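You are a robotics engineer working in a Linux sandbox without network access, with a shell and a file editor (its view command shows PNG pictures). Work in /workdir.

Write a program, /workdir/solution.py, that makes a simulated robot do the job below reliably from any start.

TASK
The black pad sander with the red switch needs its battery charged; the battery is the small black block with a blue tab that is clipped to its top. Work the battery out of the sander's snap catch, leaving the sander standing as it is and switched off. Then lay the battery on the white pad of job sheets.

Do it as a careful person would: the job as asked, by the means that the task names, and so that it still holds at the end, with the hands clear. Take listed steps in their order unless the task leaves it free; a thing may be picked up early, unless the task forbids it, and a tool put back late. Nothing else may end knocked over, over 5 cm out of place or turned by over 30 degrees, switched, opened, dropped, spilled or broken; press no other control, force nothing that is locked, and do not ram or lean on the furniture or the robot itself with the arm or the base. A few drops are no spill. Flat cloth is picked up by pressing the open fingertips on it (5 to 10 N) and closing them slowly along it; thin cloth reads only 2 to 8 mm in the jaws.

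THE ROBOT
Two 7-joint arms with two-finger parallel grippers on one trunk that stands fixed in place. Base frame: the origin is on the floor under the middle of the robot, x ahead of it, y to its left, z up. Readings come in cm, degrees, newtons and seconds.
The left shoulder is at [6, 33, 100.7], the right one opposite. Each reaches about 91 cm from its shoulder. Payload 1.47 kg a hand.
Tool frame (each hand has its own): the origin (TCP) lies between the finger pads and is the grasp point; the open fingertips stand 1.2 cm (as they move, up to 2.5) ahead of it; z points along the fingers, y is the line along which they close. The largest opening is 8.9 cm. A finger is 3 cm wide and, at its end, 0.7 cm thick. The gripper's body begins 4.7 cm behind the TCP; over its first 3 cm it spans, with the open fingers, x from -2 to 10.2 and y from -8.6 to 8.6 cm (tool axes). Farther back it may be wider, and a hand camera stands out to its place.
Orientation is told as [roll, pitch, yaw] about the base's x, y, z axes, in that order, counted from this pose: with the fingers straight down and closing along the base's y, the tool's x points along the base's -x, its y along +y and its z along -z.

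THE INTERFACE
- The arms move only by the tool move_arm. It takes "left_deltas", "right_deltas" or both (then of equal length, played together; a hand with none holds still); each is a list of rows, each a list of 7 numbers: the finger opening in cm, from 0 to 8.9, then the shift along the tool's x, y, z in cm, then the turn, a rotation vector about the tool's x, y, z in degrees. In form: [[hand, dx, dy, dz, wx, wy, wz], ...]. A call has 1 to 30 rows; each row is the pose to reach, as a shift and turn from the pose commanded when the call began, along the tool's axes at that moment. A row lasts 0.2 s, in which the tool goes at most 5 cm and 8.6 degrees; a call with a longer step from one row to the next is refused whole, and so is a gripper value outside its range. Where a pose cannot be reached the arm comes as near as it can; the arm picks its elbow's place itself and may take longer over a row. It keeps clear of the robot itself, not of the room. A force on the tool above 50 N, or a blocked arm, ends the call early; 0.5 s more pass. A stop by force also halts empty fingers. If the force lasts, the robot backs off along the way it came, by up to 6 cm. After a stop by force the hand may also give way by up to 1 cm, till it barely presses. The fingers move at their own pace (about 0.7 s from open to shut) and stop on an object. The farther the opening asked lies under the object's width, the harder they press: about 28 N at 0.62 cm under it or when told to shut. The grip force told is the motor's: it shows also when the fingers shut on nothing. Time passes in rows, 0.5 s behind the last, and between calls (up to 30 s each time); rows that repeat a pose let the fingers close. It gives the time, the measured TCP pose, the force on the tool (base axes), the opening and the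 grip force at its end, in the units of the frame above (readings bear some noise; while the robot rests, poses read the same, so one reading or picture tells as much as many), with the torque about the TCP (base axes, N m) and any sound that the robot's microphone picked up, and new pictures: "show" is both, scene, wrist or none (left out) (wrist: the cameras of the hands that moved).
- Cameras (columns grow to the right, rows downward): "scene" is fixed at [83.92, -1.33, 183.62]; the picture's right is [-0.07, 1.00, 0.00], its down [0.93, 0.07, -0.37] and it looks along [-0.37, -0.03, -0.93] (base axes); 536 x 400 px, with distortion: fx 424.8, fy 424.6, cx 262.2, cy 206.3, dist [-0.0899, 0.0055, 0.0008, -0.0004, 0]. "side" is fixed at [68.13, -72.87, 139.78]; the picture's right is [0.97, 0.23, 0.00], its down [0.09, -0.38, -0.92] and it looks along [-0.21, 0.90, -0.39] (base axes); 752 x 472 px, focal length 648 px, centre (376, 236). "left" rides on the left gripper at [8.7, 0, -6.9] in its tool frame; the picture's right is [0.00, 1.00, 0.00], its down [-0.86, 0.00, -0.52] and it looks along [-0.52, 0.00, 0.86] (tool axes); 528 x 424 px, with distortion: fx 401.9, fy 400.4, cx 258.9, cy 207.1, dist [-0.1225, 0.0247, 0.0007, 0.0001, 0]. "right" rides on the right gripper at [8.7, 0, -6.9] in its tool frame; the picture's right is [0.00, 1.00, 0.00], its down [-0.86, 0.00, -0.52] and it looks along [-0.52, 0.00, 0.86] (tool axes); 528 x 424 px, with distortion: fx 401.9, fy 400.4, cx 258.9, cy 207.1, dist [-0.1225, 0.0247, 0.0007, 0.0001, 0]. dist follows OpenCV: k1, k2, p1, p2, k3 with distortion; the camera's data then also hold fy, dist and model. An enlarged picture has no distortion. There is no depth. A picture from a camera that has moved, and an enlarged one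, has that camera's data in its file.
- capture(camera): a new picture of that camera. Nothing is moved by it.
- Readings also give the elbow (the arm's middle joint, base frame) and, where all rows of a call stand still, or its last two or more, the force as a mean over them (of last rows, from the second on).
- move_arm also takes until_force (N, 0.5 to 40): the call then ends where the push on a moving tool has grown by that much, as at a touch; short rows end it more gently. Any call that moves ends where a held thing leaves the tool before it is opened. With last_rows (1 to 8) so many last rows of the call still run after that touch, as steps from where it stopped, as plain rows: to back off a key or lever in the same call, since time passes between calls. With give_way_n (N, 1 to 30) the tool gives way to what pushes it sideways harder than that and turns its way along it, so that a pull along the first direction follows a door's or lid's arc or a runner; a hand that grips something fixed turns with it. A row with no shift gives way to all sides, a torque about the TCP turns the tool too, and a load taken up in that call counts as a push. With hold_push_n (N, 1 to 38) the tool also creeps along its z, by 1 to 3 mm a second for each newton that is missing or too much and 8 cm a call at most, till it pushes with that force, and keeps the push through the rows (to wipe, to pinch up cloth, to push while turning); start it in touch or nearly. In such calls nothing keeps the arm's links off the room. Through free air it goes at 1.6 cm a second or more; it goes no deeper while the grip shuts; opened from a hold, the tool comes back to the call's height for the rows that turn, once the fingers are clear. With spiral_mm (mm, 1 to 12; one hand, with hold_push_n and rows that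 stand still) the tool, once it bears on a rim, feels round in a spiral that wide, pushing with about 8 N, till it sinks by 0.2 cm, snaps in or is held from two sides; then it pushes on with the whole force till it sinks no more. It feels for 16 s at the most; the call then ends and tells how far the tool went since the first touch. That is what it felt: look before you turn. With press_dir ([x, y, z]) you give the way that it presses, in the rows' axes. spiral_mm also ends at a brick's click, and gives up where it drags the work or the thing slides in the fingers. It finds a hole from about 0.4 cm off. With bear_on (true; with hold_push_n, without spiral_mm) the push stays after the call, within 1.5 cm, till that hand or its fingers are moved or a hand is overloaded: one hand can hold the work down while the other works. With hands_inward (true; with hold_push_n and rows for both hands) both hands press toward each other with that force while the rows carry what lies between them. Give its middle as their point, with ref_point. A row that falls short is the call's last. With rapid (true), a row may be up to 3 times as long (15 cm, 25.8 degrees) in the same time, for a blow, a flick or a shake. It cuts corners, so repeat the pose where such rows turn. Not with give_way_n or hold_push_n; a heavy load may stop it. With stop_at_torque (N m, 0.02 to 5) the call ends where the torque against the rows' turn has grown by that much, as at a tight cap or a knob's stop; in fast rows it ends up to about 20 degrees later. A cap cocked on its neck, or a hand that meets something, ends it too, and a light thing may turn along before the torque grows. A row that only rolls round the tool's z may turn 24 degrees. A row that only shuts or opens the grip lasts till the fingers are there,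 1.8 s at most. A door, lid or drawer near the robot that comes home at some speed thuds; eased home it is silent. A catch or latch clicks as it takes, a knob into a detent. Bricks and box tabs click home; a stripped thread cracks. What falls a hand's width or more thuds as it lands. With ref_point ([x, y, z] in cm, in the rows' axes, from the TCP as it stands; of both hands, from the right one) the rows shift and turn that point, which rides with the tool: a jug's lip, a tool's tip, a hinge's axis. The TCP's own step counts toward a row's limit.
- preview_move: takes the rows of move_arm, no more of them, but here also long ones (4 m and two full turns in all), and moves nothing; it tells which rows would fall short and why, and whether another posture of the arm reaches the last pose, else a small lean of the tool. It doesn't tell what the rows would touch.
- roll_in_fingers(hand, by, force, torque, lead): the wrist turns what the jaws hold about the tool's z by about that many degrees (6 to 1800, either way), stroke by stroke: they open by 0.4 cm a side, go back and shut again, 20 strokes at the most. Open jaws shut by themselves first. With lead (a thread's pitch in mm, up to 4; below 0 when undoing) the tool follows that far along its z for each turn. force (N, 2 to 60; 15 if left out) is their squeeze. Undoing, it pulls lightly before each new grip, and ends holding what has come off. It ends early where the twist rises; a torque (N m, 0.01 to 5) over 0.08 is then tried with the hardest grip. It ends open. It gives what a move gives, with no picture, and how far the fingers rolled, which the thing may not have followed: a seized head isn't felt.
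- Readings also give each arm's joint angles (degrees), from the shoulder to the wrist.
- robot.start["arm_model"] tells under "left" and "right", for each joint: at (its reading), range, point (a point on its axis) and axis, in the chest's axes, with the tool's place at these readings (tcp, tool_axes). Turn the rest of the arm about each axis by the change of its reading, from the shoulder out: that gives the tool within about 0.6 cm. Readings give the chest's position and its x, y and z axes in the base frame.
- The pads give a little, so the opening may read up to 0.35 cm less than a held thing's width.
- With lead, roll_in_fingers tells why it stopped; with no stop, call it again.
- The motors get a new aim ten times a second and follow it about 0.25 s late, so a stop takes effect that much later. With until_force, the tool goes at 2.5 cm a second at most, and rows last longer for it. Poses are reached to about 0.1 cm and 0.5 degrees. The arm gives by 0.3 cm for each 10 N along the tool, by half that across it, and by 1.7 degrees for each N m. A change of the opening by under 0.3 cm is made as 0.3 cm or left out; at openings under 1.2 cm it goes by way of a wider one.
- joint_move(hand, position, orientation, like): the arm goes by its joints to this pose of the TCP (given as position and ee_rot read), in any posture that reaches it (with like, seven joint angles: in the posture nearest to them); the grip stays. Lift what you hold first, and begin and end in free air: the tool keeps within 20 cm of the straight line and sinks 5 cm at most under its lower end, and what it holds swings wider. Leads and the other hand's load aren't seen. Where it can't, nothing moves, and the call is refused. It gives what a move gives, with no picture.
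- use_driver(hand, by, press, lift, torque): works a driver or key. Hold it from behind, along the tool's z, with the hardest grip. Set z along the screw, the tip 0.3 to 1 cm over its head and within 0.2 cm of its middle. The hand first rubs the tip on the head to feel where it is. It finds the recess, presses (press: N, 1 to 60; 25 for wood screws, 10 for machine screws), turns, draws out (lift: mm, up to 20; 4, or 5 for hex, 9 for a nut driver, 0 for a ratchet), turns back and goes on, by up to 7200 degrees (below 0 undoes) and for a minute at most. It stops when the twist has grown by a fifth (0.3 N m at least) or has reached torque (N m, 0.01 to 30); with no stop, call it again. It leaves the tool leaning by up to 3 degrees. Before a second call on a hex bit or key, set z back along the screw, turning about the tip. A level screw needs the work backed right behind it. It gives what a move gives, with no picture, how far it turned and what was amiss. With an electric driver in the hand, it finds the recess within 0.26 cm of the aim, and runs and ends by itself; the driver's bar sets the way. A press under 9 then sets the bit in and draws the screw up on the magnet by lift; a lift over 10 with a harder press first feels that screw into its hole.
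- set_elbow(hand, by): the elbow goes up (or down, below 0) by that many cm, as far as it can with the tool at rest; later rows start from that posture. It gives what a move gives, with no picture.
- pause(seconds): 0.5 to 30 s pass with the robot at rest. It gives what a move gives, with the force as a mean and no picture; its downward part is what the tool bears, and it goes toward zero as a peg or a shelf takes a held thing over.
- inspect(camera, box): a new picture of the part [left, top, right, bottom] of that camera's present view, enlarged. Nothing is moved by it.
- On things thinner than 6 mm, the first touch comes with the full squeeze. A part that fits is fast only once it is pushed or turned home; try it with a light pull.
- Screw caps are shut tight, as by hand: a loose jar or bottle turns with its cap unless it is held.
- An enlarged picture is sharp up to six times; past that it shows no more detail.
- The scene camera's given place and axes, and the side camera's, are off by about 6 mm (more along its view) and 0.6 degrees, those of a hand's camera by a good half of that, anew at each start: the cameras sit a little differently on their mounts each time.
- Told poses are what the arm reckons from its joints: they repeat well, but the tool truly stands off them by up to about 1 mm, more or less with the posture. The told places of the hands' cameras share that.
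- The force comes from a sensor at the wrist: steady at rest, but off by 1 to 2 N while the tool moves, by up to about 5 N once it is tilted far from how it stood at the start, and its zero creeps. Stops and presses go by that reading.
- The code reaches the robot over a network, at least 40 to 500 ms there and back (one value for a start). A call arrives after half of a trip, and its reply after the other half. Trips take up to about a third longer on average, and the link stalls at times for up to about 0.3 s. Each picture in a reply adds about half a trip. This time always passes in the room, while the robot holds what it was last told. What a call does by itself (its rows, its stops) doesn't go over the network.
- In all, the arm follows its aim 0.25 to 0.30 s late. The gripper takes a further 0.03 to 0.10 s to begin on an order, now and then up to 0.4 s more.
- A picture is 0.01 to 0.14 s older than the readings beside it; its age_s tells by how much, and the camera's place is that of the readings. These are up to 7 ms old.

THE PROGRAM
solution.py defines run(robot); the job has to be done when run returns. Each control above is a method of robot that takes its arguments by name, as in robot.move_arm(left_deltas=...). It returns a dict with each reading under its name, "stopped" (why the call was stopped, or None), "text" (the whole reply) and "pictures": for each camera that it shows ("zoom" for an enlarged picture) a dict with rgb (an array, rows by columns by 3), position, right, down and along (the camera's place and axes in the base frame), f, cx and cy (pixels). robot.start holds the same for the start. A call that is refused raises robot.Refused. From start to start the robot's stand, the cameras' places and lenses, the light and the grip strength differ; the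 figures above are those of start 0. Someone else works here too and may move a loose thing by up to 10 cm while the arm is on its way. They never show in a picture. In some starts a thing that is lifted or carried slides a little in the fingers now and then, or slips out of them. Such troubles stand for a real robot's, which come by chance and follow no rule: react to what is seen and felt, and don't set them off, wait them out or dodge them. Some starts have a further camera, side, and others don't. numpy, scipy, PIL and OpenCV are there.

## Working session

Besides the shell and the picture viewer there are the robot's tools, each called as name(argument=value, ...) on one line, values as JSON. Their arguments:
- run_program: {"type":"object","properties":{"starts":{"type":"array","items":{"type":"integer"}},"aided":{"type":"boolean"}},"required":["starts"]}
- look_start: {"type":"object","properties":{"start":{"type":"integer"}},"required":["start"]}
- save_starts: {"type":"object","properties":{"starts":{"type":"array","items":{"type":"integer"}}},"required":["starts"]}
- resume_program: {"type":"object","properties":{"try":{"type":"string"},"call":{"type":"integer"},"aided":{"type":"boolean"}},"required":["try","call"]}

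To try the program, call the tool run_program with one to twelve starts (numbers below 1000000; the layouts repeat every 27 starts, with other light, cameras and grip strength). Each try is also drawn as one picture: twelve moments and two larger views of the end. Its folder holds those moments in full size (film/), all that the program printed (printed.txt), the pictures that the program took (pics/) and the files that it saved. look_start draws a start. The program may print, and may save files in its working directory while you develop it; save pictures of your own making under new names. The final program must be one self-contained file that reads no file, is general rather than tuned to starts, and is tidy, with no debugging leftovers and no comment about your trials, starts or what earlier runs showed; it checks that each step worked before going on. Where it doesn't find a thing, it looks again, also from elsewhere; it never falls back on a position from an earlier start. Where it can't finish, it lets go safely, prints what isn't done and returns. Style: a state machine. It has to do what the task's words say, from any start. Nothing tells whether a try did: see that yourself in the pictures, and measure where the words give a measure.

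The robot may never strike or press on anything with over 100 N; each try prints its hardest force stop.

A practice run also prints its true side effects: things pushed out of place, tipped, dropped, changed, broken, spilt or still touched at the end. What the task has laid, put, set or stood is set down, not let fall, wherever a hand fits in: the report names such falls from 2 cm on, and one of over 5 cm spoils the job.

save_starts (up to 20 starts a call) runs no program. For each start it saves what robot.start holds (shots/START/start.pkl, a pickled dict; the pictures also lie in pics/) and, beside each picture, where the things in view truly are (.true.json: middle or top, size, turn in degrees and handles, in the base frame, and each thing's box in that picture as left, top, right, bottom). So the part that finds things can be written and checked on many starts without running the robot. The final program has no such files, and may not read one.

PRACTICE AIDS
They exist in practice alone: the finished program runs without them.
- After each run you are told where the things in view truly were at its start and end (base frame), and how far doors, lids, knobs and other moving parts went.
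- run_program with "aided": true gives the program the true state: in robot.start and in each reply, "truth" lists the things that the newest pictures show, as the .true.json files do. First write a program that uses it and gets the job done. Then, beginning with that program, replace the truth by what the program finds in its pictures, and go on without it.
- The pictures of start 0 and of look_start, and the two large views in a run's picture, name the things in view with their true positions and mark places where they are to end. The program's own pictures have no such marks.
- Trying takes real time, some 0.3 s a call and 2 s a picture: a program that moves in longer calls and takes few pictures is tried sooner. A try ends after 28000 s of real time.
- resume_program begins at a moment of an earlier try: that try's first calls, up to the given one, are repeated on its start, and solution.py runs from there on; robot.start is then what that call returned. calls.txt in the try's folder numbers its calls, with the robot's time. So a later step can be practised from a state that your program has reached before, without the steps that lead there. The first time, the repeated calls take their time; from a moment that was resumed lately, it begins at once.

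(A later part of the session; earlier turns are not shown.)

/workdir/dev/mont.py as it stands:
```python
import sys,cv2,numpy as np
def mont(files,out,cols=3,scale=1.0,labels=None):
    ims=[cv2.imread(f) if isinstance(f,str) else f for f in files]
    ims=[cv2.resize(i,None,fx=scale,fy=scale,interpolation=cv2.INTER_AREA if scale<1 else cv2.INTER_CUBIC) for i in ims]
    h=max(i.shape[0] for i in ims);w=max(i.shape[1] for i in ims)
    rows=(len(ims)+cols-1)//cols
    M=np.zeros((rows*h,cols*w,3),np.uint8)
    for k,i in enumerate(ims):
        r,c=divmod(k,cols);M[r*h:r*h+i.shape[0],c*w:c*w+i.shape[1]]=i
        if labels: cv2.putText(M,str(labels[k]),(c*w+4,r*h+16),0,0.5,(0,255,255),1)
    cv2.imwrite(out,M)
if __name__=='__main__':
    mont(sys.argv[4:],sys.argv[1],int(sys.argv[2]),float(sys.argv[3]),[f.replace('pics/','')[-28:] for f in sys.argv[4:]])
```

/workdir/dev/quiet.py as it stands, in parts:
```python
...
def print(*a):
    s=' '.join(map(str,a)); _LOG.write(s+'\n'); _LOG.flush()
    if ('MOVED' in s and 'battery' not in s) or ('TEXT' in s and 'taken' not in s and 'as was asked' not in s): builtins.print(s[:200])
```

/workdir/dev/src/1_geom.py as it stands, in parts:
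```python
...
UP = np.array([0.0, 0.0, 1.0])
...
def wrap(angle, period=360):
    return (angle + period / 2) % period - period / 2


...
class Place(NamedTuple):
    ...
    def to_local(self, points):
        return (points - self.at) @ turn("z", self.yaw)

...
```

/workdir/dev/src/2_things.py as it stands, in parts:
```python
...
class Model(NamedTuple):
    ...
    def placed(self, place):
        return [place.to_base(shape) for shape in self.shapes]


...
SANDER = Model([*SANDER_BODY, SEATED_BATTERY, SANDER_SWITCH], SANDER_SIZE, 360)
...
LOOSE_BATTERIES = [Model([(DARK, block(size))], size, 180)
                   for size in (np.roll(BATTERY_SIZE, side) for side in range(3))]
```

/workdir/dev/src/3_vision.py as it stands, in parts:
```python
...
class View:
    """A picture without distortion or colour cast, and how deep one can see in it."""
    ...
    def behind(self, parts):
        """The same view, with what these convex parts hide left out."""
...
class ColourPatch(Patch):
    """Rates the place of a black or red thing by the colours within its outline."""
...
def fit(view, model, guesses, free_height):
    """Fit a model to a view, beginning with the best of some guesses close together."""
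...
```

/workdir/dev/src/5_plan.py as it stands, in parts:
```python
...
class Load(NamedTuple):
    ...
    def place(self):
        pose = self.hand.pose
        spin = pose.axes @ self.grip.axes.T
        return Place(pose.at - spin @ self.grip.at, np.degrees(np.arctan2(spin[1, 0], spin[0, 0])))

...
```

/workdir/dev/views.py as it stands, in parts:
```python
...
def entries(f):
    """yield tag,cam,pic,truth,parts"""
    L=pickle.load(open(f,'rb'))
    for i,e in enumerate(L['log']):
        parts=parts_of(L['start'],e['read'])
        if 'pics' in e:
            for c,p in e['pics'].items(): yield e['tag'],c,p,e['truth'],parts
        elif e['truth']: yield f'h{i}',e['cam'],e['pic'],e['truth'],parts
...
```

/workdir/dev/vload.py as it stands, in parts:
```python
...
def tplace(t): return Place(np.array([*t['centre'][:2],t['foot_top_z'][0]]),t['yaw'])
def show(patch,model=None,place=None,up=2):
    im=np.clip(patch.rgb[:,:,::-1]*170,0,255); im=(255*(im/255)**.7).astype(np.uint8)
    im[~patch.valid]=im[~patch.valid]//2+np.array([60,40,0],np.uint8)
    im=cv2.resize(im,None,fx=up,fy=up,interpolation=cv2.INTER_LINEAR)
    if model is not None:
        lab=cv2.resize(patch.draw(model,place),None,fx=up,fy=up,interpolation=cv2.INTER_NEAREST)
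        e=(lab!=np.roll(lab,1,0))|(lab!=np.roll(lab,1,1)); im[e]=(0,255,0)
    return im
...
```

```bash
cd /workdir && cat dev/src/6_job.py
```

```text
# ---------------------------------------------------------------- the job

PULL_HEIGHT = 4.0
PULL_FORCE = 35
TOUCH_FORCE = 6
LANDING_FORCE = 4
SURE_MATCH = 0.85   # one very good view of the loose battery, or two that agree
MOST_VISITS = 8


class State(enum.Enum):
    FIND = "find the sander and the pad"
    APPROACH = "bring the hands near the sander"
    ALIGN = "line the hands up with the sander"
    HOLD = "take hold of the sander"
    GRIP = "grip the battery"
    PULL = "pull the battery out of the catch"
    CARRY = "carry the battery to the pad"
    AIM = "see the pad under the battery"
    LAY = "set the battery down"
    CHECK = "find where the battery lies"
    PICK = "pick the battery up again"
    DONE = "finish"


class Stuck(Exception):
    """The present step can't be done."""


class Job:
    """The state machine: each state's method does its step, checks it and names the next."""

    def __init__(self, robot):
        self.body = Body(robot)
        self.sander = None      # its Place
        self.pad = None         # its surest Sighting
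        self.battery = None     # its Sighting while it lies loose
        self.load = None        # the battery while a hand has it
        self.seated = True      # the battery is on the sander
        self.laid = False       # it was set down, not lost, when it last left a hand
        self.pad_sought = False  # the pad was just seen from afar, since the hand hid it
        self.holder = self.puller = self.roll = self.idle_force = None

    def run(self):
        state, visits = State.FIND, collections.Counter()
        try:
            while state is not State.DONE:
                visits[state] += 1
                if visits[state] > MOST_VISITS:
                    raise Stuck("too many tries")
                print(f"{self.body.readings['time_s']:6.1f} s  {state.value}")
                state = getattr(self, state.name.lower())()
            print("Done: the battery lies on the pad.")
        except (Stuck, self.body.robot.Refused) as reason:
            print(f"NOT DONE: the battery isn't known to lie on the pad; "
                  f"could not {state.value} ({reason}).")
        self.clear_hands()

    # ------------------------------------------------------------ seeing

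    @property
    def bench(self):
        return self.sander.at[2]

    @property
    def pad_place(self):
        return self.pad.place.at_height(self.bench)

    @property
    def pad_top(self):
        return self.bench + PAD_SIZE[2]

    def see_sander(self, views):
        """Find the sander with its battery, and with it the height of the bench."""
        sighting = locate(views, [SANDER], self.sander, switch_guesses, free_height=True)
        if sighting:
            self.sander = sighting.place
        return bool(sighting)

    def see_pad(self, views):
        hidden = (SANDER if self.seated else BARE_SANDER).placed(self.sander)
        if battery := self.load or self.battery:
            hidden += battery.model.placed(battery.place)
        sighting = locate([view.behind(hidden) for view in views], [PAD],
                          self.pad and self.pad_place,
                          lambda view: pad_guesses(view, self.sander.at))
        if sighting and not (self.pad and sighting.agrees(self.pad, sigmas=3.5)
                             and np.trace(sighting.weight) < np.trace(self.pad.weight)):
            self.pad = sighting
        return bool(sighting)

    def see_battery(self, views):
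        """Find the battery lying loose, or else back on the sander."""
        sander = locate(views, [BARE_SANDER, SANDER], self.sander, switch_guesses, True)
        if sander:
            self.sander = sander.place.at_height(self.bench)
        near = self.sander.at + PAD_SIZE[2] / 2 * UP
        views = [view.behind(SANDER.placed(self.sander)) for view in views]
        loose = locate(views, LOOSE_BATTERIES, None, lambda view: battery_guesses(view, near))
        self.battery = loose if loose and loose.match > SURE_MATCH else None
        self.seated = bool(not self.battery and sander and sander.model is SANDER)
        return bool(self.battery or self.seated)

    def search(self, *seers):
        """Look with all cameras, and as long as something is missed, again from elsewhere."""
        for swing in (None, 0, 30, -30):
            for hand in self.body.hands if swing is not None else ():
                if self.load and hand is self.load.hand:
                    lookout = Place(seat(self.sander).at, self.load.place.yaw)
                    hand.move(*self.load.arch(lookout, self.sander))
                else:
                    hand.travel(Pose(hand.home.at + (8, 0, 4), tool_axes(180 + swing, 15)))
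            views = self.body.look()
            if all(see(views) for see in seers):
                return
        raise Stuck("nothing like it is seen from any viewpoint")

    def glance_at_sander(self):
        """The sander's place as the pulling hand sees it, if it is about where it was."""
        sighting = locate(self.body.look([self.puller.side]), [SANDER], self.sander)
        return sighting and sighting.place.at_height(self.bench)

    # ------------------------------------------------------------ shared motions

    def back_off(self, hand, distance):
        """Open the fingers and draw them back along their own direction."""
        if hand.opening < OPEN:
            hand.set_fingers(OPEN)
        hand.move(hand.pose.back(distance), step=2)

    def release_sander(self):
        """Let go of the sander, if it is held, and go back to where the camera sees all."""
        if self.holder and self.holder.opening == 0:
            self.back_off(self.holder, HOLD_STAND_OFF)
            self.holder.move(hold_path(self.sander, self.roll)[0])

    def set_down(self, lowest):
        """Lower the battery till something takes its weight; False if nothing does."""
        hand = self.load.hand
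        goal = self.load.pose_for(self.load.place.at_height(lowest))
        hanging = hand.read("force")[2]
        for _ in range(3):
            hand.move(goal, step=0.3, until_force=LANDING_FORCE)
            if not hand.holds or not self.body.stopped:
                return False
            if hand.read("force")[2] - hanging > 1.0:
                break
        return True

    def release_battery(self):
        """Open the hand that had the battery and take it out of the way."""
        hand, self.load = self.load.hand, None
        hand.set_fingers(OPEN)
        hand.move(*way_out(hand.pose), step=2)

    def lose_battery(self):
        print("The battery has left the fingers.")
        hand, self.load, self.laid = self.load.hand, None, False
        near, far = way_out(hand.pose)
        hand.move(near, step=2)
        hand.set_fingers(OPEN)
        hand.move(far, step=2)
        self.release_sander()
        return State.CHECK

    def clear_hands(self):
        """Put down and let go of whatever is held, and lift both hands."""
        with contextlib.suppress(self.body.robot.Refused):
            if self.load:
                self.set_down(self.bench - 2)
                self.release_battery()
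            self.release_sander()
            for hand in self.body.hands:
                hand.rise(hand.home.at[2])

    # ------------------------------------------------------------ states

    def find(self):
        self.search(self.see_sander, self.see_pad)
        return State.APPROACH

    def approach(self):
        grips = plan_grips(self.body.hands, self.sander)
        if grips is None:
            return State.FIND
        self.holder, self.puller, self.roll = grips
        holding, pulling = hold_path(self.sander, self.roll), pull_path(self.sander)
        if not (self.holder.travel(*holding) and self.puller.travel(*pulling)):
            return State.FIND
        self.search(self.see_sander, self.see_pad)
        return State.ALIGN if self.puller.is_at(pulling[0]) else State.APPROACH

    def align(self):
        aim = self.sander
        grips = plan_grips(self.body.hands, aim)
        if grips is None or grips[0] is not self.holder:
            return State.APPROACH
        self.roll = grips[2]
        if not self.body.move({self.holder: [hold_path(aim, self.roll)[1]],
                               self.puller: [pull_path(aim)[1]]}):
            return State.APPROACH
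        if not self.see_sander(self.body.look([self.holder.side, self.puller.side])):
            return State.FIND
        return State.ALIGN if self.sander.differs(aim, 1.2, 5) else State.HOLD

    def hold(self):
        grip = hold_pose(self.sander, self.roll)
        if self.holder.move(grip.back(6), grip, step=1, until_force=TOUCH_FORCE):
            place = self.glance_at_sander()
            if place and not place.differs(self.sander, 1.2, 8):
                self.holder.set_fingers(0)
                if abs(self.holder.width - HEAD_WIDTH) < 0.7:
                    return State.GRIP
        self.back_off(self.holder, HOLD_STAND_OFF)
        return State.ALIGN

    def grip(self):
        self.sander = self.glance_at_sander() or self.sander
        self.idle_force = self.puller.read("force")
        grip = pull_path(self.sander)[2]
        if self.puller.move(grip.back(7), grip, step=1, until_force=TOUCH_FORCE):
            self.puller.set_fingers(0)
            if abs(self.puller.width - BATTERY_SIZE[1]) < 0.5:
                self.load = Load.taken(self.puller, LOOSE_BATTERIES[0], seat(self.sander))
                return State.PULL
        self.back_off(self.puller, PULL_STAND_OFF)
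        self.release_sander()
        return State.ALIGN

    def pull(self):
        seated = self.puller.pose
        lifted = self.puller.move(seated.shifted(PULL_HEIGHT * UP), step=0.25,
                                  until_force=PULL_FORCE)
        if not lifted:
            self.puller.set_fingers(0)
        if not self.puller.holds:
            return self.lose_battery()
        if lifted and np.linalg.norm(self.puller.read("force") - self.idle_force) < 6:
            self.seated = False
            return State.CARRY
        self.puller.move(seated, step=0.3, until_force=PULL_FORCE)
        self.release_battery()
        self.release_sander()
        return State.ALIGN

    def carry(self):
        hand = self.load.hand
        if not hand.holds:
            return self.lose_battery()
        other = self.body.other(hand)
        route = plan_carry(self.load, self.pad_place, self.sander, other)
        if route is None:
            self.release_sander()
            other.rise(other.home.at[2])
            self.search(self.see_pad)
            return State.CARRY
        if not (hand.move(*route, step=2.5) and hand.holds):
            return State.CARRY
        self.release_sander()
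        return State.AIM

    def aim(self):
        aimed_at = self.pad_place
        if not self.see_pad(self.body.look()) and not self.pad_sought:
            self.pad_sought = True
            self.search(self.see_pad)
            return State.CARRY
        self.pad_sought = False
        return State.CARRY if self.pad_place.differs(aimed_at, 1.0, 180) else State.LAY

    def lay(self):
        load = self.load
        hover = load.pose_for(load.place.at_height(self.pad_top + HOVER))
        if not load.hand.is_at(hover):
            load.hand.move(hover, step=2)
        landed = load.hand.holds and self.set_down(self.pad_top - 2)
        if not load.hand.holds:
            return self.lose_battery()
        if not landed:
            load.hand.move(hover)
            return State.AIM
        self.release_battery()
        self.laid = True
        return State.CHECK

    def check(self):
        self.search(self.see_battery, self.see_pad)
        if self.seated:
            return State.APPROACH
        margin = margin_on_pad(self.battery.model, self.battery.place, self.pad_place)
        return State.DONE if self.laid and margin > 0 else State.PICK

    def pick(self):
        battery = self.battery.place.at_height(self.pad_top)
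        plan = plan_pick(self.body.hands, battery, self.sander)
        if plan is None:
            raise Stuck("no hand can get at it")
        hand, (above, stand_off, grip) = plan
        other = self.body.other(hand)
        if not other.is_at(other.home):
            other.travel(other.home)
        if not (hand.travel(above, stand_off, grip) and hand.move(stand_off)
                and self.see_battery(self.body.look()) and self.battery):
            return State.CHECK
        planned, battery = battery, self.battery.place.at_height(self.pad_top)
        if battery.differs(planned, 1.2, 180):
            return State.PICK
        grip = grip.shifted(battery.at - planned.at)
        if hand.move(grip.back(7), grip, step=1, until_force=TOUCH_FORCE):
            hand.set_fingers(0)
            if hand.holds:
                self.load, self.battery = Load.taken(hand, self.battery.model, battery), None
                hand.move(hand.pose.shifted(LIFT * UP), step=1)
                return State.CARRY
        self.back_off(hand, PULL_STAND_OFF)
        return State.CHECK


def run(robot):
    Job(robot).run()
```

```bash
cd /workdir && ls && ls dev && ls -d */ | head -50; ls tries 2>/dev/null | tail -30; cat dev/scen.py; cat dev/harness.py; cat dev/stage.py; cat dev/keys.py
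```

```text
__pycache__
dev
pics
runs
shots
solution.py
start0
a1.py
build.sh
e1.py
e2.py
e3.py
e4.py
e5.py
fake.py
harness.py
keys.py
kin.py
lib.py
load.py
m1.png
m2.png
mont.py
ortho.py
p1.py
q1.py
q2.py
q3.py
quiet.py
r1.py
scen.py
sol_v1.py
src
src_v1
stage.py
summ.py
t_ik.py
v1.py
v2.py
v3.py
v4.py
v5.py
v6.py
v7.py
views.py
vis0.py
vload.py
w1.py
w2.py
w3.py
w4.py
w5.py
w6.py
__pycache__/
dev/
pics/
runs/
shots/
start0/
SCEN={
14:dict(FIND=nosd,CARRY=slip(0.3)),
15:dict(FIND=nosd,CARRY=slip(0.4)),
18:dict(CARRY=slip(0.3)),
19:dict(FIND=nosd,CARRY=slip(0.8)),
21:dict(FIND=nosd,CARRY=belief(dp=(8,5))),
0:dict(FIND=nosd,CARRY=slip(0.3)),
3:dict(FIND=nosd,CARRY=slip(0.6)),
6:dict(FIND=nosd,CARRY=slip(0.4)),
1:dict(FIND=nosd,CARRY=belief(dp=(-6,6))),
2:dict(FIND=nosd,CARRY=belief(dp=(4,0))),
4:dict(FIND=nosd,APPROACH=belief(ds=(7,-7),dp=(0,9))),
5:dict(FIND=nosd,HOLD=belief_hands((3,0))),
}


# ======== dev harness
import pickle, time, builtins, traceback
np.set_printoptions(precision=2,suppress=True,linewidth=200)
class Spy:
    def __init__(s,robot):
        s._r=robot; s.start=robot.start; s.Refused=robot.Refused; s.T={}; s.log=[]; s.f=open('trace.txt','w'); s.note(robot.start); s.job=None
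    def note(s,o):
        for t in o.get('truth',[]): s.T[t['name']]=t
    def __getattr__(s,name):
        def f(**kw):
            try: o=getattr(s._r,name)(**kw)
            except s.Refused as e:
                print('REFUSED',name,e); raise
            s.note(o)
            ex=[l for l in o['text'].split('\n') if not l.startswith(('left_','right_','time_s','chest','left joints','right joints','taken'))]
            if name=='capture':
                s.log.append(dict(cam=kw['camera'],pic=o['pictures'][kw['camera']],truth=dict(s.T),read={k:v for k,v in s.job.body.readings.items() if k.startswith(('left_','right_','time'))}))
            else:
                hs=[h for h in('left','right') if h+'_deltas' in kw or kw.get('hand')==h]
                builtins.print('     ',name,o.get('time_s'),*[f"{h} {o[h+'_position']} {o[h+'_ee_rot']} F{o[h+'_force']} w{o[h+'_gripper_width']} J{np.round(o[h+'_joint angles'])}" for h in hs],[e[:110] for e in ex],file=s.f,flush=True)
            return o
        return f
def tp(t): return Place(np.array([*t['centre'][:2],t['foot_top_z'][0]]),t['yaw'])
HOOKS={}
def run(robot):
    global print
    spy=Spy(robot); job=spy.job=Job(spy); seq=[]
    def pr(*a):
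        builtins.print(*a,file=spy.f,flush=True)
        if not str(a[0]).strip()[0].isdigit(): seq.append(' '.join(map(str,a)))
    print=pr
    for st in State:
        if st is State.DONE: continue
        def mk(st,m):
            def g():
                seq.append(st.name)
                h=HOOKS.pop(st.name,None)
                if h: h(job,spy)
                t0=time.process_time(); r=m(); T=spy.T; o=f'   cpu {time.process_time()-t0:.1f}'
                if 'pad sander' in T and job.sander: P=tp(T['pad sander']); o+=f'  S{P.to_local(job.sander.at)} {wrap(job.sander.yaw-P.yaw):.1f}'
                if 'pad of job sheets' in T and job.pad: P=tp(T['pad of job sheets']); o+=f'  P{P.to_local(job.pad_place.at)} {wrap(job.pad.place.yaw-P.yaw,180):.1f}'
                if 'sander battery' in T and job.battery: P=T['sander battery']; o+=f"  B{job.battery.place.at[:2]-P['centre'][:2]} {wrap(job.battery.place.yaw-P['yaw'],90):.1f} {job.battery.model.size} tilt {P['tilt']}"
                builtins.print(o,file=spy.f,flush=True)
                return r
            return g
        setattr(job,st.name.lower(),mk(st,getattr(job,st.name.lower())))
    try: job.run()
    except Exception: seq.append(traceback.format_exc())
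    pickle.dump(dict(start={k:v for k,v in robot.start.items() if k!='pictures'},log=spy.log),open('views.pkl','wb'))
    builtins.print(' '.join(seq),job.body.readings['time_s'])

# ======== dev staging
def nosd(job,spy): job.body.cameras=[c for c in job.body.cameras if c!='side']
def shift_belief(job,ds=None,dp=None,dyaw=0):
    R=turn('z',job.sander.yaw)
    if dp is not None: job.pad=job.pad._replace(place=Place(job.pad.place.at+R@[*dp,0],job.pad.place.yaw+dyaw))
    if ds is not None: job.sander=Place(job.sander.at+R@[*ds,0],job.sander.yaw+dyaw)
def belief(ds=None,dp=None,dyaw=0): return lambda job,spy: shift_belief(job,ds,dp,dyaw)
def belief_hands(ds,dyaw=0):
    def h(job,spy):
        shift_belief(job,ds,None,dyaw); g=plan_grips(job.body.hands,job.sander); job.roll=g[2]
        job.body.move({job.holder:[hold_path(job.sander,job.roll)[1]],job.puller:[pull_path(job.sander)[1]]})
    return h
def drop(job,hand,w=None):
    z=[[0.]*6]
    job.body.call('move_arm',**{hand.side+'_deltas':[[w or 8.9,0,0,0,0,0,0]]*5})
    job.body.call('move_arm',**{hand.side+'_deltas':[[0,0,0,0,0,0,0]]*6})
def slip(share,w=None,away=None):
    def h(job,spy):
        play=job.body.play
        def p(poses,**o):
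            job.body.play=play; hand=job.load.hand; own=poses[hand]; k=max(1,round(share*len(own)))
            play({hand:own[:k]},**o); print('STAGED slip at',job.sander.to_local(job.load.place.at))
            job.body.call('move_arm',**{hand.side+'_deltas':[[w or 8.9,0,0,0,0,0,0]]*5})
            if away: job.body.call('move_arm',**{hand.side+'_deltas':[[8.9,0,0,-away*i/4,0,0,0] for i in(1,2,3,4)]})
            job.body.call('move_arm',**{hand.side+'_deltas':[[0,0,0,0,0,0,0]]*6})
            job.body.readings['stopped']='staged'
        job.body.play=p
    return h
def misplace(d,dyaw=0):
    def h(job,spy):
        L=job.load; P=L.place
        L.hand.move(L.pose_for(Place(P.at+turn('z',job.sander.yaw)@[*d,0],P.yaw+dyaw)))
    return h
def blind(n):
    def h(job,spy):
        f=job.see_sander; c=[n]
        def g(v):
            c[0]-=1
            return f(v) if c[0]<0 else False
        job.see_sander=g
    return h
def both(*hs): return lambda job,spy:[h(job,spy) for h in hs]
_run=run
def run(robot):
    key=tuple(np.round(robot.start['pictures']['scene']['position'],1).tolist())
    HOOKS.update(SCEN.get(KEYS.get(key),{}))
    _run(robot)

KEYS={(83.9, -1.3, 183.6): 0, (79.1, -0.4, 181.9): 1, (58.1, -0.1, 185.9): 2, (77.7, -11.6, 182.9): 3, (78.4, 10.1, 182.0): 4, (71.6, 9.6, 182.2): 5, (90.2, -19.3, 216.8): 6, (63.2, 10.8, 186.7): 7, (59.4, 5.5, 185.4): 8, (70.1, 3.5, 186.1): 9, (43.0, 25.0, 181.7): 10, (74.4, 0.6, 183.7): 11, (57.3, -17.0, 185.3): 12, (65.4, 29.7, 181.6): 13, (73.8, 14.6, 180.5): 14, (56.2, 10.1, 187.9): 15, (61.8, -7.1, 185.8): 16, (62.4, 24.2, 183.9): 17, (66.2, 1.7, 184.0): 18, (55.6, -2.6, 186.8): 19, (56.4, -3.4, 187.1): 20, (57.5, -0.1, 186.2): 21, (59.8, 6.7, 185.4): 22, (72.3, -16.2, 181.2): 23, (32.1, 0.7, 182.3): 24, (74.9, -8.1, 181.7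): 25, (58.0, 25.8, 181.7): 26}
```

```bash
cd /workdir && ls runs | tail -16; ls runs/016_start15; cut -c1-260 runs/016_start15/trace.txt | sed -n '20,120p'; cat dev/vload.py dev/views.py dev/q3.py
```

```text
015_start20
015_start21
015_start22
015_start23
016_start0
016_start1
016_start14
016_start15
016_start18
016_start19
016_start2
016_start21
016_start3
016_start4
016_start5
016_start6
calls.txt
film
film.png
pics
printed.txt
solution.py
trace.txt
views.pkl
   cpu 0.0  S[ 0.35 -0.31  0.58] 0.6  P[0.16 0.31 0.58] 0.3
  31.4 s  carry the battery to the pad
      move_arm 32.9 left [65.73, 4.03, 108.94] [0.3, 55.2, 135.6] F[0.3, -0.4, -1.6] w6.2 J[ 42.   8. -18. 108.  62.  21. -70.] []
STAGED slip at [-4.73  9.32 13.65]
      move_arm 35.0 left [65.75, 4.08, 108.96] [0.3, 55.2, 135.6] F[0.3, -0.1, 0.0] w8.84 J[ 42.   8. -18. 108.  62.  21. -70.] []
      move_arm 37.5 left [65.73, 4.08, 108.97] [0.3, 55.2, 135.6] F[0.4, 0.0, 0.0] w0.0 J[ 42.   8. -18. 108.  62.  21. -70.] []
   cpu 0.1  S[ 0.35 -0.31  0.58] 0.6  P[0.16 0.31 0.58] 0.3
  37.5 s  carry the battery to the pad
The battery has left the fingers.
      move_arm 38.7 left [63.42, 6.41, 113.18] [0.2, 55.2, 135.6] F[0.5, -0.3, -0.2] w0.0 J[ 42.   0. -20. 112.  51.  23. -62.] []
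      move_arm 41.2 left [63.42, 6.42, 113.23] [0.2, 55.2, 135.6] F[0.3, -0.1, 0.0] w8.88 J[ 42.   0. -20. 112.  51.  23. -62.] []
      move_arm 42.9 left [59.86, 9.8, 119.65] [0.3, 55.2, 135.7] F[0.4, -0.1, -0.1] w8.88 J[ 39. -11. -18. 114.  37.  29. -50.] []
      move_arm 45.0 right [63.81, -7.54, 103.02] [-6.0, -9.9, 136.9] F[-0.3, -0.2, 0.0] w8.88 J[24. 33. -8. 62. 16. 85. 60.] []
      move_arm 46.5 right [64.23, -8.86, 109.85] [-6.0, -9.9, 136.9] F[0.2, 0.1, 0.0] w8.88 J[ 21.  40.  -7.  39.  16. 101.  62.] []
      move_arm 48.2 right [59.11, -16.27, 116.02] [-35.6, -8.0, 141.1] F[0.3, 0.0, 0.4] w8.88 J[16. -2. -9. 98. 32. 64. 39.] []
   cpu 0.0  S[ 0.35 -0.31  0.58] 0.6  P[0.16 0.31 0.58] 0.3
  48.2 s  find where the battery lies
      move_arm 51.8 left [59.94, 9.79, 122.01] [0.2, 55.1, 135.6] F[0.3, 0.1, 0.0] w8.88 J[ 38. -10. -18. 110.  34.  32. -46.] []
      joint_move 54.7 left [43.97, 15.49, 122.1] [0.0, -15.0, 0.1] F[0.3, 0.1, -0.1] w8.88 J[  31.  -17.   -2.   96.   -8.   88. -151.] []
      move_arm 56.5 right [59.17, -16.23, 131.1] [-35.4, -8.0, 141.0] F[-0.3, 0.0, 0.2] w8.88 J[ 12.  10. -10.  58.  32.  90.  51.] []
      joint_move 61.2 right [37.25, -13.18, 131.22] [0.0, -14.8, -0.1] F[0.3, -0.2, 0.4] w8.88 J[  31.  -14.    6.   76.   -8.  106. -146.] []
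   cpu 4.5  S[0.37 0.23 0.58] 1.1  P[0.16 0.31 0.58] 0.3  B[-0.09 -0.67] -1.8 [5.  6.2 3.4] tilt 7
  61.2 s  pick the battery up again
      joint_move 65.3 right [29.22, -13.13, 127.2] [0.0, -0.5, -0.2] F[-0.3, 0.0, 0.8] w8.88 J[  39.  -19.    1.   84.    0.  115. -140.] []
      joint_move 67.4 left [66.44, 12.59, 115.57] [0.3, 55.0, 81.5] F[0.1, 0.0, -0.5] w8.88 J[ -1.  38.   2.  49.  54.  99. -92.] []
      move_arm 69.1 left [66.07, 10.23, 101.32] [0.1, 55.1, 81.3] F[0.5, 0.0, 0.2] w8.88 J[   2.   35.    2.   75.   54.   83. -109.] []
   cpu 2.7  S[ 0.23 -0.04  0.58] 0.7  P[0.16 0.31 0.58] 0.3
  69.1 s  find where the battery lies
      move_arm 77.1 left [66.01, 10.2, 121.02] [-0.1, 55.0, 81.4] F[0.6, 0.0, -0.1] w8.88 J[ -0.  50.   5.  21.  54. 106. -78.] ['left hand out of reach, approached as far as the arm can: row 7 (row 7: the arm is stretched; short by 1.0 cm ']
      move_arm 79.5 left [57.05, 13.63, 121.93] [-0.5, 54.9, 80.8] F[0.4, 0.0, 0.0] w8.88 J[ -2.  15.   0.  73.  55. 100. -95.] []
      joint_move 81.5 left [44.02, 15.49, 122.0] [0.1, -15.2, 0.0] F[0.3, 0.2, 0.3] w8.88 J[  30.  -17.   -1.   97.   -8.   87. -151.] []
      move_arm 82.6 right [29.25, -13.17, 131.19] [0.0, -0.2, -0.2] F[-0.2, -0.2, 0.2] w8.88 J[  39.  -13.    1.   69.    0.  123. -140.] []
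      joint_move 83.8 right [37.3, -13.18, 131.25] [-0.1, -14.6, -0.1] F[0.0, -0.3, 0.4] w8.88 J[  38.  -14.    1.   75.   -9.  107. -145.] []
   cpu 5.3  S[0.41 0.29 0.58] 0.7  P[0.16 0.31 0.58] 0.3  B[-0.07 -0.71] -9.3 [5.  6.2 3.4] tilt 7
  83.8 s  pick the battery up again
      joint_move 89.8 right [29.24, -13.18, 127.15] [0.1, -0.5, -0.2] F[-0.2, 0.2, 0.0] w8.88 J[  39.  -20.    1.   84.    0.  115. -140.] []
      joint_move 91.8 left [65.22, 12.59, 115.59] [-0.3, 54.8, 88.4] F[0.7, 0.5, 0.3] w8.88 J[ -1.  26.   2.  68.  54.  88. -94.] []
      move_arm 94.3 left [65.09, 10.31, 101.33] [0.5, 55.1, 89.1] F[0.5, 0.0, -0.1] w8.88 J[   1.   27.    4.   87.   57.   74. -108.] []
   cpu 4.1  S[ 0.16 -0.1   0.58] 0.6  P[0.16 0.31 0.58] 0.3
  94.3 s  find where the battery lies
   cpu 2.6  S[ 0.2  -0.06  0.58] 0.7  P[0.16 0.31 0.58] 0.3  B[-0.27  0.87] -9.0 [3.4 5.  6.2] tilt 7
  94.3 s  pick the battery up again
      move_arm 102.6 left [64.97, 10.39, 115.41] [0.7, 55.0, 89.3] F[0.4, -0.2, -0.1] w8.88 J[ -0.  25.   4.  70.  53.  85. -92.] []
      joint_move 103.8 left [64.86, 12.08, 115.68] [-0.3, 40.2, 88.7] F[0.4, -0.1, 0.5] w8.88 J[  4.  27.   2.  60.  39.  90. -85.] []
      move_arm 105.5 left [64.78, 10.24, 102.98] [0.2, 39.7, 89.3] F[0.3, 0.0, 0.2] w8.88 J[  6.  25.   3.  82.  40.  72. -95.] []
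   cpu 2.9  S[0.72 0.66 0.58] 1.0  P[0.16 0.31 0.58] 0.3  B[-0.34 -0.71] -3.1 [5.  6.2 3.4] tilt 7
 105.5 s  pick the battery up again
      move_arm 110.7 left [64.81, 10.3, 115.49] [0.4, 39.6, 89.5] F[0.8, 0.5, 0.0] w8.88 J[  4.  28.   4.  59.  38.  88. -82.] []
      joint_move 111.8 left [66.4, 12.52, 115.61] [-0.1, 54.8, 79.7] F[0.5, 0.0, 0.3] w8.88 J[ -1.  40.   2.  46.  54. 101. -92.] []
      move_arm 113.7 left [65.92, 10.09, 101.32] [0.1, 55.1, 80.3] F[0.6, -0.1, -0.2] w8.88 J[   2.   35.    2.   74.   54.   84. -109.] []
   cpu 3.6  S[ 0.19 -0.03  0.58] 1.0  P[0.16 0.31 0.58] 0.3
 113.7 s  find where the battery lies
      move_arm 121.5 left [65.89, 10.06, 120.25] [0.1, 55.0, 80.3] F[0.4, -0.1, 0.0] w8.88 J[ -0.  49.   7.  25.  52. 105. -80.] ['left hand out of reach, approached as far as the arm can: row 7 (row 7: the arm is stretched; short by 1.8 cm ']
      move_arm 123.0 left [56.85, 13.6, 121.94] [0.1, 55.1, 80.3] F[0.5, 0.3, -0.2] w8.88 J[ -1.  16.  -1.  72.  55. 101. -95.] []
      joint_move 125.1 left [43.94, 15.52, 122.05] [-0.3, -15.1, 0.2] F[0.2, -0.1, -0.3] w8.88 J[  30.  -17.   -1.   97.   -7.   87. -151.] []
      move_arm 126.2 right [29.27, -13.16, 131.24] [-0.1, 0.1, -0.2] F[-0.4, -0.3, -0.1] w8.88 J[  39.  -12.    1.   69.    0.  124. -140.] []
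      joint_move 127.4 right [37.26, -13.21, 131.25] [0.3, -14.8, -0.3] F[-0.3, -0.2, 0.5] w8.88 J[  38.  -14.    1.   76.   -9.  106. -145.] []
   cpu 4.3  S[0.41 0.21 0.58] 1.0  P[0.16 0.31 0.58] 0.3  B[-0.14 -0.76] -9.3 [5.  6.2 3.4] tilt 7
 127.4 s  pick the battery up again
NOT DONE: the battery isn't known to lie on the pad; could not pick the battery up again (no hand can get at it).
import sys,glob,pickle,time,json; sys.path.insert(0,'/workdir/dev')
for _f in sorted(glob.glob('/workdir/dev/src/[1-6]*.py')): exec(compile(open(_f).read(),_f,'exec'))
from mont import mont
np.set_printoptions(precision=2,suppress=True,linewidth=170)
def logs(pat='0[01][0-9]'):
    for d in sorted(glob.glob(f'/workdir/runs/{pat}_start*/log.pkl')):
        yield d.split('/')[-2],pickle.load(open(d,'rb'))
def parts_of(start,read):
    out=[]
    for h in('left','right'):
        P=Pose(np.array(read[h+'_position']),Rotation.from_euler('xyz',read[h+'_ee_rot'],degrees=True).as_matrix()@DOWN_POSE)
        out+=[P.to_base(b) for b in hand_parts(read[h+'_gripper_width'])]
        out+=Kinematics(start,h).links(np.array(read[h+'_joint angles']))
    return out
def tplace(t): return Place(np.array([*t['centre'][:2],t['foot_top_z'][0]]),t['yaw'])
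def show(patch,model=None,place=None,up=2):
    im=np.clip(patch.rgb[:,:,::-1]*170,0,255); im=(255*(im/255)**.7).astype(np.uint8)
    im[~patch.valid]=im[~patch.valid]//2+np.array([60,40,0],np.uint8)
    im=cv2.resize(im,None,fx=up,fy=up,interpolation=cv2.INTER_LINEAR)
    if model is not None:
        lab=cv2.resize(patch.draw(model,place),None,fx=up,fy=up,interpolation=cv2.INTER_NEAREST)
        e=(lab!=np.roll(lab,1,0))|(lab!=np.roll(lab,1,1)); im[e]=(0,255,0)
    return im
def shot(n):
    s=pickle.load(open(f'/workdir/shots/{n}/start.pkl','rb')); T={}
    for f in glob.glob(f'/workdir/shots/{n}/pics/*.true.json'):
        tj=json.load(open(f)); tj=tj if isinstance(tj,list) else [v for v in tj.values() if isinstance(v,list)][0]
        T.update({t['name']:t for t in tj})
    return s,T
from vload import *
def entries(f):
    """yield tag,cam,pic,truth,parts"""
    L=pickle.load(open(f,'rb'))
    for i,e in enumerate(L['log']):
        parts=parts_of(L['start'],e['read'])
        if 'pics' in e:
            for c,p in e['pics'].items(): yield e['tag'],c,p,e['truth'],parts
        elif e['truth']: yield f'h{i}',e['cam'],e['pic'],e['truth'],parts
FILES=sorted(glob.glob('/workdir/runs/0[01][0-9]_start*/log.pkl'))
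from views import *
import re
ims=[]
def go(name,items):
    T=items[0][2]; P=tplace(T['pad sander']); B=tplace(T['sander battery']); near=P.at+.4*UP; o=name
    vs=[(c,View(p,parts).behind(SANDER.placed(P))) for c,p,_,parts in items]
    for c,v in vs:
        gs=list(battery_guesses(v,near)); row=[]
        for m in LOOSE_BATTERIES:
            al=[fit(v,m,g,False) for g in gs]; ok=[s for s in al if np.linalg.norm((s.place.at-B.at)[:2])<3]
            s=max(ok,key=lambda s:s.match,default=None); row.append(s)
            bad=[s for s in al if np.linalg.norm((s.place.at-B.at)[:2])>=3 and s.convinces(None)]
            if bad: o+=f' FALSE({c} {P.to_local(bad[0].place.at)} {bad[0].match:.2f})'
        o+=f' |{c[:2]} '+' '.join('--' if s is None else '%d'%(100*s.match) for s in row)+(f' s{row[0].seen:.1f}' if row[0] else '')
    s=locate([v for c,v in vs],LOOSE_BATTERIES,None,lambda v:battery_guesses(v,near))
    print(o,'->',s and (s.model.size,(s.place.at-B.at)[:2],round(wrap(s.place.yaw-B.yaw,90))))
for f in sorted(glob.glob('/workdir/runs/01[1-4]*/views.pkl')):
    E=[(c,p,T,parts) for tag,c,p,T,parts in entries(f)]
    k=[i for i,e in enumerate(E) if e[0]=='scene']
    if k and E[k[-1]][2]['sander battery']['centre'][2]<96: go(f.split('/')[-2],E[k[-1]:])
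for f in FILES: go(f.split('/')[-2],[(c,p,T,parts) for tag,c,p,T,parts in entries(f) if tag=='end'])
```

```bash
cd /workdir/dev && cat mont.py && cat > x1.py <<'EOF'
from views import *
ims=[]
for f in ['/workdir/runs/016_start15/views.pkl','/workdir/runs/016_start18/views.pkl']:
    E=[(tag,c,p,T,parts) for tag,c,p,T,parts in entries(f)]
    for tag,c,p,T,parts in E:
        if T['sander battery']['centre'][2]>97: continue
        P=tplace(T['pad sander']); B=tplace(T['sander battery']); near=P.at+.4*UP
        v=View(p,parts).behind(SANDER.placed(P))
        s=fit(v,LOOSE_BATTERIES[0],[B],False)
        print(f[-20:-10],tag,c,P.to_local(B.at),round(wrap(B.yaw-P.yaw)),'match %.2f seen %.2f'%(s.match,s.seen),(s.place.at-B.at)[:2],round(wrap(s.place.yaw-B.yaw,180)),'dist %.0f'%np.linalg.norm(v.eye-B.at))
        if np.linalg.norm(v.eye-B.at)<25 and len(ims)<8:
            patch=ColourPatch(v,B.at+1.7*UP,25,8)
            ims.append(show(patch,LOOSE_BATTERIES[0],s.place)); ims.append(cv2.resize(p['rgb'][:,:,::-1],(400,400)))
cv2.imwrite('m1.png',np.vstack([np.hstack(ims[i:i+4]) for i in range(0,len(ims)-3,4)]))
EOF
python3 x1.py
```

```text
import sys,cv2,numpy as np
def mont(files,out,cols=3,scale=1.0,labels=None):
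    ims=[cv2.imread(f) if isinstance(f,str) else f for f in files]
    ims=[cv2.resize(i,None,fx=scale,fy=scale,interpolation=cv2.INTER_AREA if scale<1 else cv2.INTER_CUBIC) for i in ims]
    h=max(i.shape[0] for i in ims);w=max(i.shape[1] for i in ims)
    rows=(len(ims)+cols-1)//cols
    M=np.zeros((rows*h,cols*w,3),np.uint8)
    for k,i in enumerate(ims):
        r,c=divmod(k,cols);M[r*h:r*h+i.shape[0],c*w:c*w+i.shape[1]]=i
        if labels: cv2.putText(M,str(labels[k]),(c*w+4,r*h+16),0,0.5,(0,255,255),1)
    cv2.imwrite(out,M)
if __name__=='__main__':
    mont(sys.argv[4:],sys.argv[1],int(sys.argv[2]),float(sys.argv[3]),[f.replace('pics/','')[-28:] for f in sys.argv[4:]])
16_start15 h10 scene [-4.74  8.27  0.  ] 23 match 0.67 seen 0.96 [ 0.75 -0.75] -4 dist 97
16_start15 h11 right [-4.74  8.27  0.  ] 23 match 0.86 seen 0.37 [0.07 0.87] 2 dist 40
16_start15 h12 left [-4.74  8.27  0.  ] 23 match 0.74 seen 0.86 [ 0.06 -1.  ] -2 dist 40
16_start15 h13 scene [-4.74  8.27  0.  ] 23 match 0.69 seen 0.92 [ 0.5 -1. ] -4 dist 97
16_start15 h14 right [-4.74  8.27  0.  ] 23 match 0.89 seen 0.52 [0.38 0.19] -6 dist 60
16_start15 h15 left [-4.74  8.27  0.  ] 23 match 0.79 seen 0.95 [-0.62 -0.31] -2 dist 48
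16_start15 h16 scene [-4.74  8.27  0.  ] 23 match 0.65 seen 0.97 [ 0.75 -0.62] -2 dist 97
16_start15 h17 right [-4.74  8.27  0.  ] 23 match 0.89 seen 0.46 [0.87 0.12] -4 dist 63
16_start15 h18 left [-4.74  8.27  0.  ] 23 match 0.81 seen 0.83 [-0.25 -0.38] 0 dist 22
16_start15 h19 scene [-4.74  8.27  0.  ] 23 match 0.64 seen 0.94 [ 0.63 -0.87] -2 dist 97
16_start15 h20 right [-4.74  8.27  0.  ] 23 match 0.88 seen 0.46 [0.87 0.12] -5 dist 63
16_start15 h21 left [-4.74  8.27  0.  ] 23 match 0.82 seen 0.82 [-0.31 -0.5 ] 0 dist 22
16_start15 h22 scene [-4.74  8.27  0.  ] 23 match 0.70 seen 0.92 [ 0.5 -1. ] -4 dist 97
16_start15 h23 right [-4.74  8.27  0.  ] 23 match 0.90 seen 0.52 [0.5  0.19] -6 dist 60
16_start15 h24 left [-4.74  8.27  0.  ] 23 match 0.79 seen 0.94 [-0.62 -0.31] -2 dist 48
16_start15 h25 scene [-4.74  8.27  0.  ] 23 match 0.65 seen 0.94 [ 0.63 -0.87] -2 dist 97
16_start15 h26 right [-4.74  8.27  0.  ] 23 match 0.89 seen 0.48 [0.81 0.06] -6 dist 63
16_start15 h27 left [-4.74  8.27  0.  ] 23 match 0.83 seen 0.81 [-0.25 -0.62] -1 dist 22
16_start15 h28 scene [-4.74  8.27  0.  ] 23 match 0.64 seen 0.93 [ 0.63 -0.99] -2 dist 97
16_start15 h29 right [-4.74  8.27  0.  ] 23 match 0.88 seen 0.48 [0.75 0.06] -5 dist 63
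16_start15 h30 left [-4.74  8.27  0.  ] 23 match 0.83 seen 0.81 [-0.25 -0.62] -1 dist 22
16_start15 h31 scene [-4.74  8.27  0.  ] 23 match 0.70 seen 0.73 [ 0.38 -1.31] -2 dist 97
16_start15 h32 right [-4.74  8.27  0.  ] 23 match 0.89 seen 0.49 [0.75 0.06] -5 dist 63
16_start15 h33 left [-4.74  8.27  0.  ] 23 match 0.77 seen 0.82 [-0.38 -0.88] -2 dist 22
16_start15 h34 scene [-4.74  8.27  0.  ] 23 match 0.66 seen 0.97 [ 0.75 -0.62] -2 dist 97
16_start15 h35 right [-4.74  8.27  0.  ] 23 match 0.88 seen 0.48 [0.87 0.12] -4 dist 63
16_start15 h36 left [-4.74  8.27  0.  ] 23 match 0.81 seen 0.82 [-0.31 -0.56] 0 dist 22
16_start15 h37 scene [-4.74  8.27  0.  ] 23 match 0.66 seen 0.97 [ 0.75 -0.62] -2 dist 97
16_start15 h38 right [-4.74  8.27  0.  ] 23 match 0.88 seen 0.48 [0.81 0.12] -6 dist 63
16_start15 h39 left [-4.74  8.27  0.  ] 23 match 0.81 seen 0.82 [-0.31 -0.56] 0 dist 22
16_start15 h40 scene [-4.74  8.27  0.  ] 23 match 0.69 seen 0.92 [ 0.5 -1. ] -4 dist 97
16_start15 h41 right [-4.74  8.27  0.  ] 23 match 0.90 seen 0.52 [0.38 0.13] -8 dist 60
16_start15 h42 left [-4.74  8.27  0.  ] 23 match 0.79 seen 0.94 [-0.69 -0.25] -1 dist 48
16_start18 h12 scene [-3.11  8.26  0.  ] 7 match 0.85 seen 0.81 [-0.38 -1.  ] 1 dist 92
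16_start18 h13 right [-3.11  8.26  0.  ] 7 match 0.83 seen 0.46 [ 0.06 -0.62] -4 dist 39
16_start18 h14 left [-3.11  8.26  0.  ] 7 match 0.84 seen 0.91 [ 0.25 -0.25] -2 dist 40
16_start18 h15 side [-3.11  8.26  0.  ] 7 match 0.83 seen 0.31 [-0.5   1.12] 2 dist 112
16_start18 h16 scene [-3.11  8.26  0.  ] 7 match 0.73 seen 0.80 [-0.5 -1. ] 3 dist 92
16_start18 h17 right [-3.11  8.26  0.  ] 7 match 0.93 seen 0.24 [0.06 0.  ] 0 dist 53
16_start18 h18 left [-3.11  8.26  0.  ] 7 match 0.93 seen 0.79 [ 0.19 -0.19] -2 dist 22
16_start18 h19 side [-3.11  8.26  0.  ] 7 match 0.78 seen 0.31 [-0.5   1.23] 1 dist 112
16_start18 h20 scene [-3.18  8.19  0.  ] 8 match 0.73 seen 0.80 [-0.5 -1. ] 2 dist 92
16_start18 h21 right [-3.18  8.19  0.  ] 8 match 0.94 seen 0.22 [0.37 0.25] 0 dist 53
16_start18 h22 left [-3.18  8.19  0.  ] 8 match 0.84 seen 0.80 [ 0.25 -0.25] -2 dist 31
16_start18 h23 side [-3.18  8.19  0.  ] 8 match 0.74 seen 0.30 [-0.5  1. ] 4 dist 112
16_start18 h24 scene [-3.18  8.19  0.  ] 8 match 0.56 seen 0.62 [-0.5  -1.12] 2 dist 92
16_start18 h25 right [-3.18  8.19  0.  ] 8 match 0.92 seen 0.23 [0.24 0.24] -2 dist 53
16_start18 h26 left [-3.18  8.19  0.  ] 8 match 0.81 seen 0.82 [ 0.12 -0.25] 0 dist 22
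16_start18 h27 side [-3.18  8.19  0.  ] 8 match 0.73 seen 0.30 [-0.5  1. ] 4 dist 112
16_start18 h28 scene [-3.18  8.19  0.  ] 8 match 0.57 seen 0.62 [-0.5  -1.12] 2 dist 92
16_start18 h29 right [-3.18  8.19  0.  ] 8 match 0.92 seen 0.23 [0.18 0.24] -1 dist 53
16_start18 h30 left [-3.18  8.19  0.  ] 8 match 0.81 seen 0.82 [ 0.12 -0.25] 1 dist 22
16_start18 h31 side [-3.18  8.19  0.  ] 8 match 0.73 seen 0.30 [-0.5  1. ] 4 dist 112
16_start18 h32 scene [-3.18  8.19  0.  ] 8 match 0.88 seen 0.80 [-0.38 -1.  ] 2 dist 92
16_start18 h33 right [-3.18  8.19  0.  ] 8 match 0.90 seen 0.39 [-0.26  0.24] -3 dist 50
16_start18 h34 left [-3.18  8.19  0.  ] 8 match 0.84 seen 0.83 [ 0.13 -0.62] 0 dist 47
16_start18 h35 side [-3.18  8.19  0.  ] 8 match 0.74 seen 0.30 [-0.5  1. ] 4 dist 112
16_start18 h36 scene [-3.18  8.19  0.  ] 8 match 0.74 seen 0.82 [-0.37 -0.81] 0 dist 92
16_start18 h37 right [-3.18  8.19  0.  ] 8 match 0.95 seen 0.25 [0.18 0.12] 1 dist 53
16_start18 h38 left [-3.18  8.19  0.  ] 8 match 0.92 seen 0.79 [ 0.25 -0.12] 0 dist 21
16_start18 h39 side [-3.18  8.19  0.  ] 8 match 0.76 seen 0.30 [-0.5  1. ] 4 dist 112
16_start18 h40 scene [-0.87 18.76  3.  ] 25 match 0.83 seen 0.51 [-0.25 -0.75] -8 dist 89
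16_start18 h41 right [-0.87 18.76  3.  ] 25 match 0.97 seen 0.31 [0.44 0.5 ] 0 dist 60
16_start18 h42 left [-0.87 18.76  3.  ] 25 match 0.92 seen 0.43 [ 0.31 -0.25] -4 dist 15
16_start18 h43 side [-0.87 18.76  3.  ] 25 match 0.82 seen 0.51 [-0.12  2.12] -2 dist 118
16_start18 h44 scene [-0.87 18.76  0.8 ] 25 match 0.86 seen 1.00 [-0.62 -1.  ] -1 dist 91
16_start18 h45 right [-0.87 18.76  0.8 ] 25 match 0.99 seen 0.23 [0.44 0.56] -2 dist 61
16_start18 h46 left [-0.87 18.76  0.8 ] 25 match 0.84 seen 1.00 [ 0.25 -0.26] 2 dist 27
16_start18 h47 side [-0.87 18.76  0.8 ] 25 match 0.85 seen 1.00 [-0.25  1.75] 6 dist 119
```

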